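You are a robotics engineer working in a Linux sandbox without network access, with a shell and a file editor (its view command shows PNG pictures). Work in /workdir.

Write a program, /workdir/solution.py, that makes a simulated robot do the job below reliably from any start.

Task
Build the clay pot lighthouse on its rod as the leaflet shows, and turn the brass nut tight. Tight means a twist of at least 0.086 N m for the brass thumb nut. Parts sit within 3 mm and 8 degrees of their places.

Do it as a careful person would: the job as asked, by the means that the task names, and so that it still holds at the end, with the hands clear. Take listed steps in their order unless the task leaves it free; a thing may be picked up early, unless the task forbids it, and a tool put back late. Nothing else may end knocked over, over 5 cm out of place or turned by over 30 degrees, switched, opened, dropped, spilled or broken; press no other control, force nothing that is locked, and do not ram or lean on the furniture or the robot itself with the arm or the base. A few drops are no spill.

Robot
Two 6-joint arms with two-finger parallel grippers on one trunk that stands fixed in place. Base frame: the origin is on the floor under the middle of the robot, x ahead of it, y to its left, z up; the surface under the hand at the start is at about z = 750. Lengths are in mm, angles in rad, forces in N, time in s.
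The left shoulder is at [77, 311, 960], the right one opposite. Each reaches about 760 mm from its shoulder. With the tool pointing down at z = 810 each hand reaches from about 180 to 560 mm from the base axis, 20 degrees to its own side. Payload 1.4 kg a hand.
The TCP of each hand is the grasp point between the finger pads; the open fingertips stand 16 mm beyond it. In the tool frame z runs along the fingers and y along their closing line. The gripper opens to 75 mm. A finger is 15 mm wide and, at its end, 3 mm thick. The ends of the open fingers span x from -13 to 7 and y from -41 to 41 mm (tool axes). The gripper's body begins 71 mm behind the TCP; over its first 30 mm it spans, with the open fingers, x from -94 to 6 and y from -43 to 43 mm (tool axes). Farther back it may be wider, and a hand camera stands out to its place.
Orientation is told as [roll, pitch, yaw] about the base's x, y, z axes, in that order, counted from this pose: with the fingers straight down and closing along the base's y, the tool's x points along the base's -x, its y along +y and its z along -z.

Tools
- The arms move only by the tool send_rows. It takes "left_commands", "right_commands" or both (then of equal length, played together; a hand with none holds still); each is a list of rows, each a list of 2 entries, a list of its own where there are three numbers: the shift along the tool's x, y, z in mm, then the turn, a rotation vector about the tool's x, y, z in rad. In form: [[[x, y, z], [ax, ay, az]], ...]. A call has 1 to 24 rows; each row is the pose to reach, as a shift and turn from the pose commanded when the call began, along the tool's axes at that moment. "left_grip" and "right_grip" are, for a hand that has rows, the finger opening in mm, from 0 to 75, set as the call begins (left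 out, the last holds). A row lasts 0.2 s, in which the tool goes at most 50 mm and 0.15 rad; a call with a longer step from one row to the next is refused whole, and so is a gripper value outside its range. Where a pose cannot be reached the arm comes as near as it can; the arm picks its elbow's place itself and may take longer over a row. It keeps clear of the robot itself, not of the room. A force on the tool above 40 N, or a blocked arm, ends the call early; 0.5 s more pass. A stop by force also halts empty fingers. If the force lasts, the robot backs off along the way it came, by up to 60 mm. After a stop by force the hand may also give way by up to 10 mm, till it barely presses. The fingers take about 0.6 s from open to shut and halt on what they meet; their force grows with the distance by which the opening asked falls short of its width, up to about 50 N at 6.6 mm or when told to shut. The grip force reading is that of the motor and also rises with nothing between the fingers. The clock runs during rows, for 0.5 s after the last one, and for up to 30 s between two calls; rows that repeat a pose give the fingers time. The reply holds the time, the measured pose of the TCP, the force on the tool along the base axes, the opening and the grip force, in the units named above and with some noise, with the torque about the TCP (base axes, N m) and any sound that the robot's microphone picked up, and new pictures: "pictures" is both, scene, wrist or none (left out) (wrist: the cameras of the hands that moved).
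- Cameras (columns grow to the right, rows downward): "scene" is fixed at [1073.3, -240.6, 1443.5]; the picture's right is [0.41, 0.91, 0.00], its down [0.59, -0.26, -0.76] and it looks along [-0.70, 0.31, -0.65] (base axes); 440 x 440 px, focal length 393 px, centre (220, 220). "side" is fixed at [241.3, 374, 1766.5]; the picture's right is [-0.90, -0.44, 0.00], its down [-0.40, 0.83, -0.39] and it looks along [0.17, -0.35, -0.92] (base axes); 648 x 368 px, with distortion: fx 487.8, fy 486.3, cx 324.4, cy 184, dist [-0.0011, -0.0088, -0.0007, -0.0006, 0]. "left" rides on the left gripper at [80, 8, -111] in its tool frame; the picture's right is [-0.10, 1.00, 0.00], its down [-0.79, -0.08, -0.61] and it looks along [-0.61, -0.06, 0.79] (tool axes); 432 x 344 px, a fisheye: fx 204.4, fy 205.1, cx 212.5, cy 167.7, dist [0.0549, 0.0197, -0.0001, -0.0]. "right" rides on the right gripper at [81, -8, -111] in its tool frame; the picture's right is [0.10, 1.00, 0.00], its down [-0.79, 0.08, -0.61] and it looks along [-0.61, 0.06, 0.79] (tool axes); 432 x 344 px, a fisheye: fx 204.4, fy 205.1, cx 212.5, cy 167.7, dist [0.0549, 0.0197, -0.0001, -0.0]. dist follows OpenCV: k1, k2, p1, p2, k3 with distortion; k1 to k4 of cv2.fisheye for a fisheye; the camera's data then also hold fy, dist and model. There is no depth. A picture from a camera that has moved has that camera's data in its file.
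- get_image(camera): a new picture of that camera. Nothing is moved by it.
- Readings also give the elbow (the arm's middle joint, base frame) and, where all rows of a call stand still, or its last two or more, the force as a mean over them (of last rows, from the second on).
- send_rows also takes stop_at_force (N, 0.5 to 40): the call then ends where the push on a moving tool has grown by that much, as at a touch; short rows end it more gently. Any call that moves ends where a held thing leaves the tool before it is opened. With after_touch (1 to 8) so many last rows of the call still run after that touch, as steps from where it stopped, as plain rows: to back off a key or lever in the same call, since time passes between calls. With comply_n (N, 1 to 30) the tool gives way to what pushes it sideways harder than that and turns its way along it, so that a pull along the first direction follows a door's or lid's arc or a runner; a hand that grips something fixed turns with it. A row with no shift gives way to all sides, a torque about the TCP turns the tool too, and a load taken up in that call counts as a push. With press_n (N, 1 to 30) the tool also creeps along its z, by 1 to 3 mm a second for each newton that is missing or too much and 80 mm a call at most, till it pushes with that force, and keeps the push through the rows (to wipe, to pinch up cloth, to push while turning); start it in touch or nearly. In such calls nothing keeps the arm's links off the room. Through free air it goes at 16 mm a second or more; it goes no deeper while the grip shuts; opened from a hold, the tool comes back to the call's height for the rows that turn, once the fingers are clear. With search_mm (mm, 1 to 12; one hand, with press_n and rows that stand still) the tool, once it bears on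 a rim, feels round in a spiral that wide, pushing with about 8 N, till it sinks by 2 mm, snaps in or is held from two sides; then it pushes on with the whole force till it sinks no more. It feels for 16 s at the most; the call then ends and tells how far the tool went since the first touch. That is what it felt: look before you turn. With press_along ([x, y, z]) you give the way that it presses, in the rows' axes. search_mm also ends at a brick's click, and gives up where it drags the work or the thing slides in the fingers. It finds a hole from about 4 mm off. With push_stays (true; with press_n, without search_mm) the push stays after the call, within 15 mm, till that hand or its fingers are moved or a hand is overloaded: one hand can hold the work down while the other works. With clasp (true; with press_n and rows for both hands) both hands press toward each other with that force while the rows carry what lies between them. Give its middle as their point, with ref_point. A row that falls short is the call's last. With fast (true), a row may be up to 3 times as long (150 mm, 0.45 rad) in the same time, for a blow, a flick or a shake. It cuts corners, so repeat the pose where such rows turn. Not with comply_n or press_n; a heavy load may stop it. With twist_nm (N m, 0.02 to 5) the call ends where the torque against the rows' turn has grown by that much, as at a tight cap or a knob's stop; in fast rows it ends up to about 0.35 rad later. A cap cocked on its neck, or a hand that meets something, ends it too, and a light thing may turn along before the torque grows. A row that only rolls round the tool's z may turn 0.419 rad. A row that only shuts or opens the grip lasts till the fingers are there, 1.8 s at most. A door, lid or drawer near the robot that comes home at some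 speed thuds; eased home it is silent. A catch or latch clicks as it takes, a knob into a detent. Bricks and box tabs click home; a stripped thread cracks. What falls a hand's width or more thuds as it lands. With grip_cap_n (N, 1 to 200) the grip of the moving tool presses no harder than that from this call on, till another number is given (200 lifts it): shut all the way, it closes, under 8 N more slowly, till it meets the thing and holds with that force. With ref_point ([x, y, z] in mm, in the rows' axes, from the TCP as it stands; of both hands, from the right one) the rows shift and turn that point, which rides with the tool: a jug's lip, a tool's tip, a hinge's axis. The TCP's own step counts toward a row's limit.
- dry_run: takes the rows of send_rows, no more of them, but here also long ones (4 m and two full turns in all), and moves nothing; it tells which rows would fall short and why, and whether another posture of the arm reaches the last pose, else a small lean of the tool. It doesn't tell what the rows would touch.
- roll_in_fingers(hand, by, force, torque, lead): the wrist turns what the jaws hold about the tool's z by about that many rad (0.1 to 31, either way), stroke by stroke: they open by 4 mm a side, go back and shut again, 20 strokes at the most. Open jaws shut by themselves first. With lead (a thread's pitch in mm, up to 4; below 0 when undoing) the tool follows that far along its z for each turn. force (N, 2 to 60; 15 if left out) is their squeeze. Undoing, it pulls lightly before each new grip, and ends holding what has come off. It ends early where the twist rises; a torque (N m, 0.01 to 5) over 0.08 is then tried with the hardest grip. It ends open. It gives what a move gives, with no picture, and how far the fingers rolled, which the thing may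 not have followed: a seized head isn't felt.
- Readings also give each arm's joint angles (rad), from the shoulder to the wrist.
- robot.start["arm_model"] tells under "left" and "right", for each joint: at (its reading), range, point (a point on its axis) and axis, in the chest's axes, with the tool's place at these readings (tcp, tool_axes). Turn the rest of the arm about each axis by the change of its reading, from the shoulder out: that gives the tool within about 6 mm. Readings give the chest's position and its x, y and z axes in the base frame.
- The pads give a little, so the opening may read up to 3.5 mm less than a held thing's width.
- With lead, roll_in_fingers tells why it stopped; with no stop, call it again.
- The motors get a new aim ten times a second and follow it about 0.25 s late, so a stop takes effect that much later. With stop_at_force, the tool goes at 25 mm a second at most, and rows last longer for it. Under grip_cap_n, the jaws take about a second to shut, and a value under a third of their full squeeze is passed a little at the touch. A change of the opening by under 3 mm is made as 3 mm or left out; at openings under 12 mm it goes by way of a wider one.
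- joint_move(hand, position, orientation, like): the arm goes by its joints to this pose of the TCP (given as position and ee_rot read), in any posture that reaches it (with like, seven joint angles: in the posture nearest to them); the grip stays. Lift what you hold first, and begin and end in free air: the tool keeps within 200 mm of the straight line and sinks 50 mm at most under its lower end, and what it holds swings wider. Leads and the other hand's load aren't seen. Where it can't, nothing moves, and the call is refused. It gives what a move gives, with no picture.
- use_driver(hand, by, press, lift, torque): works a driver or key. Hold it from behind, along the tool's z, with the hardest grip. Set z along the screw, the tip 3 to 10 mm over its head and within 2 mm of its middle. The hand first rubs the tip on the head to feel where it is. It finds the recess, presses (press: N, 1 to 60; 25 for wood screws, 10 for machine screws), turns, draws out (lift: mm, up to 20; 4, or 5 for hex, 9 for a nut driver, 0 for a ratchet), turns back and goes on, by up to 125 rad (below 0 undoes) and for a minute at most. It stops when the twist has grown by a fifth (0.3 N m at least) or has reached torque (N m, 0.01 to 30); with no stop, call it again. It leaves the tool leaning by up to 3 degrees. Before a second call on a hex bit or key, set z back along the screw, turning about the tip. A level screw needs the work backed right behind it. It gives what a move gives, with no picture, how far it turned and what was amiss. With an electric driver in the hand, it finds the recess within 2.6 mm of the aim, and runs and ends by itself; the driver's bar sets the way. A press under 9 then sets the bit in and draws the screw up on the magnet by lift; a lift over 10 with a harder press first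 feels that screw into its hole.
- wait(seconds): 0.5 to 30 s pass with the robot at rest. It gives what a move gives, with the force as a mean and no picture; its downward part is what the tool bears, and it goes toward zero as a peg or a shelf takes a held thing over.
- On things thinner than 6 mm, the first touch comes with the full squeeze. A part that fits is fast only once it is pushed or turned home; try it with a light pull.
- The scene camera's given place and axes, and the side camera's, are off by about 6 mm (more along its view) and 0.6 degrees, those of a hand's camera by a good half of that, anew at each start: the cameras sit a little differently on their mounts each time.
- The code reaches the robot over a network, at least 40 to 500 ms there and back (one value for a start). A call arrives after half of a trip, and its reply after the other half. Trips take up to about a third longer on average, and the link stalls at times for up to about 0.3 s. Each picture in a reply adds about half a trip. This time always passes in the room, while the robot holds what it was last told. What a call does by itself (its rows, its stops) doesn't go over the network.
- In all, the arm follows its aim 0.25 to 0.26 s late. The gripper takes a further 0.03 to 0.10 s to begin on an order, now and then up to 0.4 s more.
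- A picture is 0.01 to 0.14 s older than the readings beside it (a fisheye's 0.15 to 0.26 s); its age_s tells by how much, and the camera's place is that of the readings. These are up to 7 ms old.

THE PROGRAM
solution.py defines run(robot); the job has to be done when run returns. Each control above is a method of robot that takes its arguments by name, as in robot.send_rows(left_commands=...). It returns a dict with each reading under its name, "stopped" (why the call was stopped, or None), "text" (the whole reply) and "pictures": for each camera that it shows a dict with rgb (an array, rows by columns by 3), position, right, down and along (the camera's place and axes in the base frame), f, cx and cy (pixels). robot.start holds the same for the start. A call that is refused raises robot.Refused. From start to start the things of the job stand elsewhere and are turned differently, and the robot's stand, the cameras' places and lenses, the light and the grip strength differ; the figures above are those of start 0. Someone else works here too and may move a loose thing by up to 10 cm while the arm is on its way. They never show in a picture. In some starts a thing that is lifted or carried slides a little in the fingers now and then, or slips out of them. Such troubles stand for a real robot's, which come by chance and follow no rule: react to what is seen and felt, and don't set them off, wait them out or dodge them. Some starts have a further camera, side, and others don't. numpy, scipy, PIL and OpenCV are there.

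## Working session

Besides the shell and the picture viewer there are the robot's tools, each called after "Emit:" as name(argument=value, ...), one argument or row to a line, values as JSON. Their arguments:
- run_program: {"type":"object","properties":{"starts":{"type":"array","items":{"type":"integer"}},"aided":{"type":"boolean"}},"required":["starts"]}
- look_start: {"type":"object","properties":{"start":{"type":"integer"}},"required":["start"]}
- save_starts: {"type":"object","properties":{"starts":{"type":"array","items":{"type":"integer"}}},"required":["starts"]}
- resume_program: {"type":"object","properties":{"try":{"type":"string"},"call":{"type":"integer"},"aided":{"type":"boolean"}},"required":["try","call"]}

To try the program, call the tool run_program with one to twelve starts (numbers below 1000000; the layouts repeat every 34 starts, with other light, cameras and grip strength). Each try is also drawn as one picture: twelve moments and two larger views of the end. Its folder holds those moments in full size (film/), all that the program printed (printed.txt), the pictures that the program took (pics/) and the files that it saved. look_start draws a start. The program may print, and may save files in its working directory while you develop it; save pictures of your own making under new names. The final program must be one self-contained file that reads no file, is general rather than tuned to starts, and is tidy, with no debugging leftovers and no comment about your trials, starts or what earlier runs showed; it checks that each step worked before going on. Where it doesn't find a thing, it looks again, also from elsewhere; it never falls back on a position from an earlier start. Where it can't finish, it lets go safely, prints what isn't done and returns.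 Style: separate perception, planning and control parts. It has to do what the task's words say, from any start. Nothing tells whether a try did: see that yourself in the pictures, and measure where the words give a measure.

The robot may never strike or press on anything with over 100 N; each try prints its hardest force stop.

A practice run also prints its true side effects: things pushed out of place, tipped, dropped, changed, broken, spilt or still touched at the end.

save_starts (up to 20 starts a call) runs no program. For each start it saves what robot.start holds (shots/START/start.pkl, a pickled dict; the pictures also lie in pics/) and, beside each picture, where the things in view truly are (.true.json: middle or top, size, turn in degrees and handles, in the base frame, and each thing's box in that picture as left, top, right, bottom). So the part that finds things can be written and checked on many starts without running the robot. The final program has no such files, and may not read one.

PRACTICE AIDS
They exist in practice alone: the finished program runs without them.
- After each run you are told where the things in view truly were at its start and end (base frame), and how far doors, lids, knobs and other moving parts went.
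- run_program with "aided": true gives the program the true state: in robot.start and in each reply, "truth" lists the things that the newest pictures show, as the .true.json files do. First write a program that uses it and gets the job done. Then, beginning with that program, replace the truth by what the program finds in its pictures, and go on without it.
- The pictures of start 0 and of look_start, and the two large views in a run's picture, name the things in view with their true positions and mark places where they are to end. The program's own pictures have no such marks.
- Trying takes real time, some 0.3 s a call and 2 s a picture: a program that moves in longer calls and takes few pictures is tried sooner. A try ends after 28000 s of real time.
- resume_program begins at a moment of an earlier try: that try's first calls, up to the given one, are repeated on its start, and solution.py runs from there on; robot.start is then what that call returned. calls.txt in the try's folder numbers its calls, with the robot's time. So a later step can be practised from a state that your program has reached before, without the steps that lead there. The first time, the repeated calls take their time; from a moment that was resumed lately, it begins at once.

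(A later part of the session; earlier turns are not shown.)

```bash
cd /workdir && wc -l src/*.py && cat src/8_build.py
```

```text
   195 src/1_geometry.py
   227 src/2_things.py
   161 src/3_world.py
   237 src/4_view.py
   377 src/5_perceive.py
   418 src/6_plan.py
   127 src/7_arms.py
   653 src/8_build.py
  2395 total


GENTLE_SQUEEZE, FULL_SQUEEZE = 15, 200
EMPTY = 12.0       # fingers that have closed this far hold no part
HIGH_FLOOR, LOW_FLOOR = BOARD_TOP + ROD_TOP + 12, BOARD_TOP + 65


class Pilot:
    """Takes the arms from place to place by clear ways."""

    def __init__(self, arms, planner):
        self.arms, self.planner, self.world = arms, planner, arms.world

    def space(self, hand, floor=None, ignore=(), opening=None):
        world = self.world
        return Space(world, hand, opening or world.opening[hand], ignore, world.joints(OTHER[hand]), floor)

    def _go(self, hand, tools, floor, opening=None):
        space = self.space(hand, floor, opening=opening)
        for goal in self.world.solve(hand, np.reshape(tools[:5], (-1, 4, 4))):
            if joint_room(goal) > 0 and space.clearance(goal) > 0:
                way = space.route(self.world.joints(hand), goal)
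                if way is not None:
                    self.arms.glide(hand, way[1:], opening=opening)
                    return True
        return False

    def travel(self, hand, tools, floor=None, opening=None):
        """Go to the first of these poses to which there is a clear way, if need be after the other arm has left."""
        if not self._go(hand, tools, floor, opening):
            self.rest(OTHER[hand], np.array(tools[:1]), floor)
            if not self._go(hand, tools, floor, opening):
                raise Trouble(f"there is no clear way for the {hand} arm")

    def rest(self, hand, busy=None, floor=None):
        self._go(hand, self.planner.rest_poses(hand, busy), floor)

    def make_room(self, hand, busy):
        """Send the other arm away if it stands near where this one is going to work."""
        other = OTHER[hand]
        space = Space(self.world, other, FULL_OPENING, SHAPES, self.world.solve(hand, busy))
        if space.clearance(self.world.joints(other)) < 12:
            self.rest(other, busy)

    def post_observer(self, hand, busy):
        """Bring the other hand's camera to where it sees the rod from the side."""
        other = OTHER[hand]
        posts, here = self.planner.observe_from(other, busy), self.world.pose(other)
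        there = any(travel(difference(post, here)) < 30 for post in posts[:4])
        if not there and not self._go(other, posts, None, FULL_OPENING):
            self.make_room(hand, busy)


class Scout:
    """Gets the pictures that perception needs."""

    def __init__(self, robot, eyes, pilot):
        self.robot, self.eyes, self.pilot, self.world = robot, eyes, pilot, eyes.world
        self.fixed_cameras = [camera for camera in robot.start["pictures"] if camera not in HANDS]
        self.overview = []       # the views of the last look round, while nothing has changed

    def picture(self, camera):
        return self.robot.get_image(camera=camera)["pictures"][camera]

    def look(self, *cameras, first=()):
        """Take pictures in; gives their views and, for each, the bodies seen."""
        views = [self.eyes.view(camera, self.picture(camera)) for camera in cameras]
        seen = []
        for view in views:
            self.eyes.revisit(view)
            seen.append(self.eyes.track(view, first))
        return views, seen

    def _look_round(self, targets, floor):
        """Pictures of the places given for each free hand, with the readings of their time."""
        shots = []
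        for hand in [hand for hand in targets if not self.world.parts_on(hand)]:
            for target, roll in zip(targets[hand], itertools.cycle((0, 22, -22))):
                tools = self.pilot.planner.look_at(hand, target, floor, roll * DEG)
                with suppress(Trouble):
                    if len(tools):
                        self.pilot.travel(hand, tools, floor, FULL_OPENING)
                        shots.append((hand, self.picture(hand), dict(self.world.reading)))
            self.pilot.rest(hand, floor=floor)
        return shots + [(camera, self.picture(camera), dict(self.world.reading)) for camera in self.fixed_cameras]

    def _views(self, shots):
        views = []
        for camera, picture, readings in shots:
            for hand in HANDS:
                self.world.set_reading(hand, readings[hand])
            views.append(self.eyes.view(camera, picture))
        return views

    def survey(self):
        """Find the board, learn the errors of arms and cameras, and find all parts."""
        eyes, world = self.eyes, self.world
        for hand in HANDS:
            raised = shift(*world.pose(hand)[:2, 3], HIGH_FLOOR + 70) @ attitude(0, 20 * DEG)
            self.pilot.arms.line(hand, raised, opening=FULL_OPENING)
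        views = [eyes.view(camera, self.picture(camera)) for camera in self.fixed_cameras]
        if not eyes.find_board(views):
            views += [eyes.view(hand, self.picture(hand)) for hand in HANDS]
            if not eyes.find_board(views):
                raise Trouble("the board is not to be seen")
        eyes.calibrate(views)
        shots = self._look_round(self.pilot.planner.survey_targets(1.0), HIGH_FLOOR)
        for hand in HANDS:
            pictures = [picture for camera, picture, _ in shots if camera == hand]
            if not pictures:
                raise Trouble(f"the {hand} hand cannot look at the board")
            eyes.fit_fingers(hand, [self.robot.start["pictures"][hand]] + pictures)
        views = self._views(shots)
        for hand in HANDS:
            eyes.learn_arm([view for view in views if view.hand == hand])
        self.overview = self._views(shots)
        eyes.calibrate(self.overview)
        eyes.search([BASE], self.overview)
        if BASE not in world.shape:
            self.find(BASE)
        eyes.calibrate(self.overview)
        eyes.search(eyes.astray(), self.overview)
        eyes.calibrate(self.overview)

    def _search(self, name, views, least):
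        names = [name] if name == BASE else list(dict.fromkeys([name] + self.eyes.astray()))
        found = self.eyes.search(names, views, least)
        LOG("found", {name: self.world.pose(name)[:3, 2:].T.round(1).tolist() for name in found})
        return name in found

    def find(self, name, near=None, closely=False):
        """Look for a body from ever more places, and at first round where it was."""
        self.overview = []
        if not closely and self._search(name, self.look(*self.fixed_cameras, *HANDS)[0], SURE_MERIT):
            return
        planner, floor = self.pilot.planner, HIGH_FLOOR if name == BASE else LOW_FLOOR
        rounds = [] if near is None else [({hand: [near] for hand in HANDS}, SURE_MERIT)]
        rounds += [(planner.survey_targets(1.0), (SURE_MERIT + LEAST_MERIT) / 2), (planner.survey_targets(1.5), LEAST_MERIT)]
        for targets, least in rounds:
            self.overview = self._views(self._look_round(targets, floor))
            self.eyes.calibrate(self.overview)
            if self._search(name, self.overview, least):
                return
        raise Missing(f"the {name} is not to be found")

    def check_base(self, seen):
        """Whether the base is still in its place, given the bodies just seen; if not, it is looked for."""
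        if any(BASE in names for names in seen) or any(BASE in names for names in self.look(*self.fixed_cameras, first=[BASE])[1]):
            return True
        self.find(BASE, near=self.world.pose(BASE)[:3, 3])
        return False


class Picker:
    """Takes parts from the board and leaves them there."""

    def __init__(self, scout):
        self.scout, self.eyes, self.world, self.pilot = scout, scout.eyes, scout.world, scout.pilot
        self.arms, self.planner = self.pilot.arms, self.pilot.planner

    def choose(self, part):
        """A grasp of the part or, where there is none, of a neighbour that is in the way."""
        grasp = self.planner.fetch(part) or self.planner.make_way(part)
        if grasp is None:
            last = self.world.middle(part)
            self.eyes.lose(part.name)
            self.scout.find(part.name, near=last, closely=True)
            raise Trouble(f"no hand can take the {part.name} where it is")
        LOG(f"grasp {grasp.part.name} {grasp.hand} lean {np.degrees(np.arccos(-grasp.hold[2, 2])):.0f} cost {grasp.cost:.1f} open {grasp.opening:.0f} relay {grasp.set_down is not None} at {grasp.tool[:3, 3].round()} z {grasp.tool[:3, 2].round(1)}")
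        return grasp

    def pick(self, part):
        """Lift the part or its neighbour; gives the grasp, or None if things were not as planned."""
        grasp = self.choose(part)
        try:
            if not self._approach(grasp):
                return None
            self._take(grasp)
        except Trouble:
            self.planner.failed.append(grasp)
            raise
        self.planner.failed.clear()
        return grasp

    def _approach(self, grasp):
        """Bring the hand over the part and see whether it stands as planned."""
        world, part, hand, hover = self.world, grasp.part, grasp.hand, hover_over(grasp.tool)
        self.pilot.make_room(hand, np.array([grasp.tool, hover]))
        self.pilot.travel(hand, [hover, shift(z=35) @ hover], opening=grasp.opening)
        views, _ = self.scout.look("scene", hand, first=[part.name])
        if not self.eyes.confirm(part.name, views[1], views[:1] + self.scout.overview):
            last = world.middle(part)
            world.forget(part.name)
            self.planner.failed.append(grasp)
            self.scout.find(part.name, near=last)
            return False
        if self.eyes.astray() and self.eyes.search(self.eyes.astray(), views, SURE_MERIT):
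            return False
        change = difference(grasp.on(world.pose(part.name)).tool, grasp.tool)
        return length(change[:3]) < 9 and length(change[3:]) < 9 * DEG

    def _close_round(self, grasp):
        """Come down round the part and close, gently at first; gives its pose in the hand."""
        world, arms, name, hand = self.world, self.arms, grasp.part.name, grasp.hand

        def error():
            return difference(grasp.on(world.pose(name)).tool, world.pose(hand))[:3]

        arms.line(hand, shift(z=6) @ grasp.on(world.pose(name)).tool, pace=14)
        (view,), (seen,) = self.scout.look(hand, first=[name])
        if self.eyes.misses[name]:
            world.loosen(name, spread((5, 5, 0), 0))
            self.eyes.fit_body(view, name)
        LOG("at grasp", error().round(1), name in seen)
        if length(error() + (0, 0, 6)) > 11:
            raise Trouble(f"the {name} is not between the fingers")
        arms.settle(hand, error, 1.2, 1.2)
        if arms.fell_short and length(error()) > 4:
            raise Trouble(f"the {hand} hand does not get round the {name}")
        held = inverse(world.pose(hand)) @ grasp.on(world.pose(name)).pose
        for squeeze in (GENTLE_SQUEEZE, FULL_SQUEEZE):
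            arms.grip(hand, 0, squeeze)
            if squeeze < 100: LOG("width", world.opening[hand], "error", error().round(1))
            if abs(world.opening[hand] - grasp.width) > 3.5 + 0.08 * grasp.width:
                raise Trouble(f"the fingers did not close on the {name} as they should")
        return squared_up(grasp.part, held)

    def _take(self, grasp):
        world, arms, part, hand = self.world, self.arms, grasp.part, grasp.hand
        try:
            held = self._close_round(grasp)
        except Trouble:
            world.loosen(part.name, spread((6, 6, 0), 0))
            self.eyes.tumbled.add(part.name)
            self.scout.overview = []
            arms.line(hand, hover_over(world.pose(hand)), pace=20, opening=grasp.opening, wait=True)
            raise
        world.put(part.name, world.pose(hand) @ held, spread((1.2, 0.6, 1.2), (1.5, 2, 1.5)), hand)
        self._lift(hand, part, LIFT)
        self.check_hold(hand, part)

    def _is_at_rod(self, part):
        return length(self.world.middle(part)[:2] - self.world.pose(BASE)[:2, 3]) < 30

    def _lift(self, hand, part, rise):
        """Raise a held part so far, and off the rod if it is on it."""
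        if self._is_at_rod(part):
            rise = BOARD_TOP + rod_heights(part)[0] - self.world.pose(part.name)[2, 3]
        if rise > 3:
            self.arms.line(hand, shift(z=rise) @ self.world.pose(hand), pace=16)

    def check_hold(self, hand, part):
        if self.world.opening[hand] < EMPTY:
            raise Trouble(f"the {part.name} has slipped out of the fingers")

    def see_held(self, hand, part, cameras):
        """Measure how the part sits in the fingers, where it may have slid; gives the bodies seen."""
        self.check_hold(hand, part)
        self.world.loosen(part.name, spread((1.5, 0.3, 1.5), (1, 3, 1)))
        views, seen = self.scout.look(*cameras, first=[part.name])
        if part.name in seen[0]:
            return seen
        for wider in (1, 2):
            self.world.loosen(part.name, wider * spread((4, 0.7, 4), (2, 8, 2)))
            if self.eyes.fit_body(views[0], part.name):
                LOG("slid in the fingers")
                return self.scout.look(*cameras, first=[part.name])[1]
        raise Trouble(f"the {part.name} is not to be seen in the fingers")

    def set_down(self, grasp):
        """Leave the held part on the board as planned."""
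        world, arms, part, hand = self.world, self.arms, grasp.part, grasp.hand
        tool = grasp.set_down @ grasp.hold
        self.pilot.make_room(hand, np.array([tool, hover_over(tool)]))
        self.pilot.travel(hand, [shift(z=LIFT) @ tool, shift(z=LIFT + 30) @ tool])
        with suppress(Trouble):
            self.see_held(hand, part, [hand])
        self.check_hold(hand, part)
        tool, left = self.planner.landing(part, grasp.set_down, hand)
        LOG("set down", part.name, left[:3, 2:].T.round(1), difference(tool, grasp.set_down @ grasp.hold).round(2))
        arms.line(hand, shift(z=2) @ tool, pace=14)
        arms.settle(hand, lambda: tool[:3, 3] - world.pose(hand)[:3, 3], 3, 1)
        left = shift(*(world.pose(hand)[:2, 3] - tool[:2, 3])) @ left
        arms.grip(hand, grasp.opening)
        world.put(part.name, left, spread((4, 4, 0.4), (3, 3, 8) if left[2, 2] < 0.9 else 0.2))
        self.eyes.tumbled.add(part.name)
        self.scout.overview = []
        arms.line(hand, hover_over(world.pose(hand)), pace=20)

    def empty_hands(self):
        """Put down what a hand still holds after a failed step, or look for it if it has fallen."""
        world, arms = self.world, self.arms
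        for hand, part in [(hand, part) for hand in HANDS for part in world.parts_on(hand)]:
            arms.grip(hand, 0)
            width = world.opening[hand]
            if width < EMPTY:
                at_rod, below = self._is_at_rod(part), np.r_[world.pose(hand)[:2, 3], BOARD_TOP]
< truncated lines 308-374 >
...s moved")
            if length(error()[:2]) < 1.6:
                break
        self.arms.settle(hand, error, 0.5, 2.5)

    def thread(self, hand, part, spin):
        """Lower the part till the rod is through its hole."""
        entry = rod_heights(part)[1]
        for back, aside in ((0.3, 0), (0, 0), (2, 0), (-2, 0), (0, 2), (0, -2)):
            self.align(hand, part, spin, turn(Z, spin)[:3, :3] @ (-back, aside, 0))
            self.move_to(hand, part, entry - 17, pace=5)
            self.picker.check_hold(hand, part)
            self.world.loosen(BASE, spread((1.5, 1.5, 0), 0))
            LOG("past", self.bore_error(part, entry - 5)[2].round(1), self.arms.reply[hand + "_force"])
            if self.bore_error(part, entry - 5)[2] > 3:
                # The part may have given way in the fingers, so the pictures have to agree.
                self.picker.see_held(hand, part, (hand, OTHER[hand]))
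                miss = self.bore_error(part, entry - 5)
                LOG("seen past", miss.round(1))
                if miss[2] > 4 and length(miss[:2]) < 4.5:
                    return
            self.move_to(hand, part, entry + 3, pace=8)
            self.world.loosen(BASE, spread((5, 5, 0), 0))
            self.scout.look(*self.scout.fixed_cameras, first=[BASE])
        raise Trouble(f"the rod does not find the hole of the {part.name}")

    def let_go(self, hand, part, height):
        """Open the fingers; the part is to come to rest on the rod with its foot at this height."""
        world = self.world
        shove = length(self.bore_error(part, height)[:2])      # the rod may have gone aside with the part
        self.arms.grip(hand, open_width(part.width))
        if world.opening[hand] < open_width(part.width) - 5:       # the fingers have caught in something
            self.arms.grip(hand, part.width + 6)
            self.arms.line(hand, shift(z=12) @ world.pose(hand), pace=6)
            self.arms.grip(hand, open_width(part.width))
        world.put(part.name, world.pose(BASE) @ shift(z=height), spread((1.2, 1.2, 3), (2, 2, 0)), BASE)
        world.loosen(BASE, max(shove / 2, 4) * spread((1, 1, 0), 0))

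    def lower(self, hand, part, spin):
        """Slide the threaded part down as far as the hand clears the rod, and leave it there."""
        world, arms = self.world, self.arms
        height, tool = self.planner.lowest_on_rod(hand, part, spin)
        start, way = world.pose(hand), difference(tool, world.pose(hand))
        stages = int(np.ceil(max(-way[2], 0) / 30))
        with suppress(Trouble):      # wherever the part sticks or the hand is stopped, the rod guides it home
            for stage in range(stages):
                aim = nudged(start, way * (stage + 1) / stages)
                arms.line(hand, aim, pace=12)
                if length(difference(aim, world.pose(hand))[:3]) > 12:
                    break
            LOG("lowered", self.bore_error(part, part.seat).round(1), "short", height - part.seat, arms.reply[hand + "_force"])
            if self.bore_error(part, height)[2] > -12:
                arms.settle(hand, lambda: UP * np.minimum(self.bore_error(part, height - 0.5), 0), 1, 1.5)
        self.let_go(hand, part, part.seat)
        arms.line(hand, backed_off(world.pose(hand)), pace=22)

    def check_seat(self, hand, part, height):
        """See that the part is on the rod with its foot no higher than this."""
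        world = self.world
        for wider in (0, 0, 25):
            world.loosen(part.name, spread((0, 0, wider), 0))
            seen = self.scout.look(hand, OTHER[hand], first=[BASE, part.name])[1]
            if self.scout.check_base(seen) and any(part.name in names for names in seen):
                pose = inverse(world.pose(BASE)) @ world.pose(part.name)
                LOG("seat", (pose[:3, 3] - (0, 0, part.seat)).round(1), np.degrees(pose[:2, 2]).round(1), [[n in names for n in (part.name, BASE)] for names in seen], "base", world.pose(BASE)[:2, 3].round(1))
                if world.pose(part.name)[2, 3] < BOARD_TOP + height + 7:
                    return
                self.scout.eyes.tumbled.add(part.name)
                world.put(part.name, world.pose(part.name), spread(2, 3))
                raise Trouble(f"the {part.name} has not slid down to its place")
        self.scout.eyes.lose(part.name)
        raise Trouble(f"the {part.name} is not to be seen on the rod")

    def mount(self, hand, part):
        spin = self.bring_over_rod(hand, part)
        self.thread(hand, part, spin)
        self.lower(hand, part, spin)
        self.check_seat(hand, part, part.seat)


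PITCH, NUT_RESTS = 1.0, ROD_TOP - 2      # the thread's lead, and the height at which the nut meets it
TIGHT_TWIST = 0.086                      # N m
TWIST_PER_LAG = 0.17 / DEG               # N m for each rad by which the soft wrist trails its aim
HOLD_DOWN = 14.0                         # N on the nut, so that the tower does not spin along


class NutTurner:
    """Starts the nut on the rod and turns it down, stroke by stroke, till it is tight."""

    def __init__(self, stacker):
        self.stacker, self.scout, self.world, self.pilot = stacker, stacker.scout, stacker.world, stacker.pilot
        self.arms, self.planner = stacker.arms, stacker.planner
        self.turned = 0.0

    def orbit(self, height, spins, hold=NUT_HOLD):
        return list(self.planner.on_rod(height, np.asarray(spins), hold))

    @staticmethod
    def spins(first, last, step=6.5 * DEG):
        return np.linspace(first, last, int(abs(last - first) / step) + 2)[1:]

    @property
    def height(self):
        return self.world.pose(NUT.name)[2, 3] - BOARD_TOP

    def mount(self, hand):
        """Set the held nut on the rod and give it a first turn before letting go."""
        world, stacker = self.world, self.stacker
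        spin = stacker.bring_over_rod(hand, NUT)
        stacker.align(hand, NUT, spin)
        stacker.move_to(hand, NUT, NUT_RESTS - 1.5, pace=3)
        hold, spins = self.planner.hold_of(hand, NUT), self.spins(spin, spin - 100 * DEG)
        joints = world.solve(hand, np.array(self.orbit(NUT_RESTS, spins, hold)))
        fit = (joint_room(joints) > 0.12) & (self.pilot.space(hand, ignore=SHAPES).clearance(np.nan_to_num(joints)) > 15)
        spins = np.r_[spin, spins[np.cumprod(fit) > 0]]
        LOG("nut down", stacker.bore_error(NUT, NUT_RESTS).round(1), "first turn", np.degrees(spin - spins[-1]).round())
        self.arms.press_through(hand, self.orbit(NUT_RESTS - 0.7, np.r_[spins, spins[-1]], hold), [3] * len(spins) + [0])
        self.turned = 0.0
        stacker.let_go(hand, NUT, NUT_RESTS)
        self.arms.line(hand, shift(z=14) @ world.pose(hand), pace=10)
        stacker.check_seat(hand, NUT, NUT_RESTS)

    def _take_station(self):
        """Bring a hand over the nut; gives it with the two ends of its stroke."""
        for _ in range(3):
            hand, left, right = self.planner.nut_station()
            LOG("sweep", hand, np.degrees([left, right]).round())
            if left - right < 25 * DEG:
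                raise Trouble("no hand can turn the nut")
            busy = np.array(self.orbit(NUT_RESTS, np.linspace(left, right, 7)[[3, 0, 1, 2, 4, 5, 6]]))
            self.pilot.post_observer(hand, busy)
            self.pilot.travel(hand, self.orbit(NUT_RESTS + 30, [left]), opening=open_width(NUT.width))
            if self.scout.check_base(self.scout.look(OTHER[hand], hand, first=[BASE, NUT.name])[1]):
                return hand, left, right
        raise Trouble("the tower is not to be seen")

    def _swing_back(self, hand, at, left, *then):
        poses = self.orbit(self.height + 9, [at]) + self.orbit(self.height + 13, self.spins(at, left))
        self.arms.line(hand, *poses, *then, pace=9, opening=NUT.width + 20, wait=True)

    def _regrip(self, hand, at, left, squeeze):
        """Swing the open hand back over the nut, come down round it by sight and close."""
        world, arms = self.world, self.arms

        def error():
            return (self.orbit(self.height, [left])[0] - world.pose(hand))[:3, 3]

        self._swing_back(hand, at, left, *self.orbit(self.height + 1, [left]))
        world.loosen(BASE, spread((3, 3, 0), 0))
        world.loosen(NUT.name, spread((0.2, 0.2, 0.3), (0.5, 0.5, 0)))
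        seen = self.scout.look(OTHER[hand], hand, first=[BASE, NUT.name])[1]
        LOG("regrip", error().round(1), "nut", (inverse(world.pose(BASE)) @ world.pose(NUT.name))[:3, 3].round(1), [[n in names for n in (NUT.name, BASE)] for names in seen], "base", world.pose(BASE)[:2, 3].round(1))
        if not any(names & {BASE, NUT.name} for names in seen):
            raise Trouble("the nut is not to be seen between the fingers")
        arms.settle(hand, error, 1.2, 2.0)
        arms.grip(hand, 0, squeeze)
        if abs(world.opening[hand] - NUT.width) > 4.5:
            raise Trouble("the fingers did not close on the nut")

    def _run_down(self, hand, left, right):
        """Spin the nut down its free thread, drawing the tower back where it wanders; gives the hand's last turn."""
        world, at = self.world, left
        home = world.pose(BASE)[:2, 3]
        while self.turned < 2 * np.pi * (NUT_RESTS - NUT.seat) / PITCH:
            self._regrip(hand, at, left, GENTLE_SQUEEZE)
            descent = PITCH * (left - right) / (2 * np.pi)
            drift = np.r_[np.clip(0.5 * (home - world.pose(BASE)[:2, 3]), -3, 3), -descent]
            tools = self.orbit(self.height - 0.3, self.spins(left, right))
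            self.arms.line(hand, *(shift(*drift * (k + 1) / len(tools)) @ tool for k, tool in enumerate(tools)))
            world.anchor[NUT.name] = shift(z=-descent) @ world.anchor[NUT.name]
            self.turned, at = self.turned + left - right, right
        return at

    def _twists(self, hand, left, right, height, push):
        """Turn in four steps while pressing down; yields the twist of each as the motors and the wrist's lag tell it."""
        arms = self.arms
        height -= 0.2 * push        # the hand truly stands lower than it reads under this push
        arms.press_through(hand, self.orbit(height, [left] * 5), np.linspace(0, push, 6)[1:])
        stops = np.linspace(left, right, 5)
        for first, last in zip(stops, stops[1:]):
            spins = self.spins(first, last, 5 * DEG)
            arms.press_through(hand, self.orbit(height, spins), [push] * len(spins))
            lag = difference(self.world.pose(hand), self.orbit(height, [last])[0])[5]
            yield last, np.array([arms.reply[hand + "_moment"][2], TWIST_PER_LAG * lag])

    def _pull_tight(self, hand, at, left, right):
        """Turn on till the twist stays well over what is asked, as its readings are rough."""
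        self._swing_back(hand, at, left)
        idle = [twist for _, twist in self._twists(hand, left, right, self.height + 13, 0)]
        LOG("free", np.array(idle).T.round(2).tolist())
        at, proofs = right, 0
        for _ in range(36):
            self._regrip(hand, at, left, FULL_SQUEEZE)
            before, height, firmest = 0.0, self.height, 0.0
            for (at, twist), offset in zip(self._twists(hand, left, right, height, HOLD_DOWN), idle):
                now = min(twist - offset)
                LOG("twist", (twist - offset).round(2), self.arms.reply[hand + "_force"][2])
                before, firmest = now, max(firmest, min(before, now))
                if firmest > 2.3 * TIGHT_TWIST:
                    proofs += 1
                    break
            self.arms.press_through(hand, self.orbit(height - 0.2 * HOLD_DOWN, [at] * 3), np.linspace(HOLD_DOWN, 0, 4)[1:])
            proofs += firmest > 1.4 * TIGHT_TWIST
            if proofs >= 2:
                return
        raise Trouble("the nut does not come tight")

    def _lift_off(self, hand):
        self.arms.line(hand, shift(z=30) @ self.world.pose(hand), pace=12, opening=open_width(NUT.width), wait=True)

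    def tighten(self):
        """Run the nut down its thread, then turn it tight while pressing the tower on the board."""
        hand, left, right = self._take_station()
        middle, half = (left + right) / 2, min((left - right) / 2, 45 * DEG)
        try:
            self._pull_tight(hand, self._run_down(hand, left, right), middle + half, middle - half)
        except Trouble:
            self._lift_off(hand)
            if self.scout.check_base(self.scout.look(hand, OTHER[hand], first=[BASE])[1]):
                self.stacker.check_seat(hand, NUT, NUT_RESTS)
            raise
        self._lift_off(hand)


class Builder:
    """Carries the job out step by step and tries a failed step again."""

    TRIES = 14

    def __init__(self, robot):
        eyes = Perception(robot.start)
        self.world = eyes.world
        self.pilot = Pilot(Arms(robot, self.world), Planner(self.world))
        self.scout = Scout(robot, eyes, self.pilot)
        self.picker = Picker(self.scout)
        self.stacker = Stacker(self.picker)
        self.turner = NutTurner(self.stacker)

    def step(self):
        """Do the next thing that is due; True once the nut is tight."""
        self.picker.empty_hands()
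        part = self.world.due()
        if part is None:
            self.turner.tighten()
            return True
        if part.name not in self.world.shape:
            self.scout.find(part.name)
        elif grasp := self.picker.pick(part):
            if grasp.set_down is not None:
                self.picker.set_down(grasp)
            elif part is NUT:
                self.turner.mount(grasp.hand)
            else:
                self.stacker.mount(grasp.hand, part)
        return False

    def build(self):
        self.scout.survey()
        tries, reason = Counter(), "the part does not come within reach"
        while tries[self.world.due()] < self.TRIES:
            tries[self.world.due()] += 1
            try:
                if self.step():
                    return
            except (Trouble, ValueError) as trouble:
                reason = trouble
                tries[self.world.due()] += 6 * isinstance(trouble, Missing)
                LOG("TROUBLE", trouble)
        raise Trouble(reason)

    def stand_clear(self):
        """Leave whatever is held in a safe place and draw both arms back."""
        if "board" not in self.world.shape:
            return
        with suppress(Trouble):
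            self.picker.empty_hands()
        for hand in HANDS:
            with suppress(Trouble):
                self.pilot.rest(hand, floor=None if BASE in self.world.shape else HIGH_FLOOR)


def run(robot):
    builder = Builder(robot)
    try:
        builder.build()
        print("The lighthouse is built and its nut is tight.")
    except Trouble as trouble:
        missing = [part.name for part in PARTS if part not in builder.world.parts_on(BASE)]
        print(f"Not done: {trouble}. Not on the rod: {', '.join(missing) or 'nothing'}. The nut is not tight.")
    builder.stand_clear()
```

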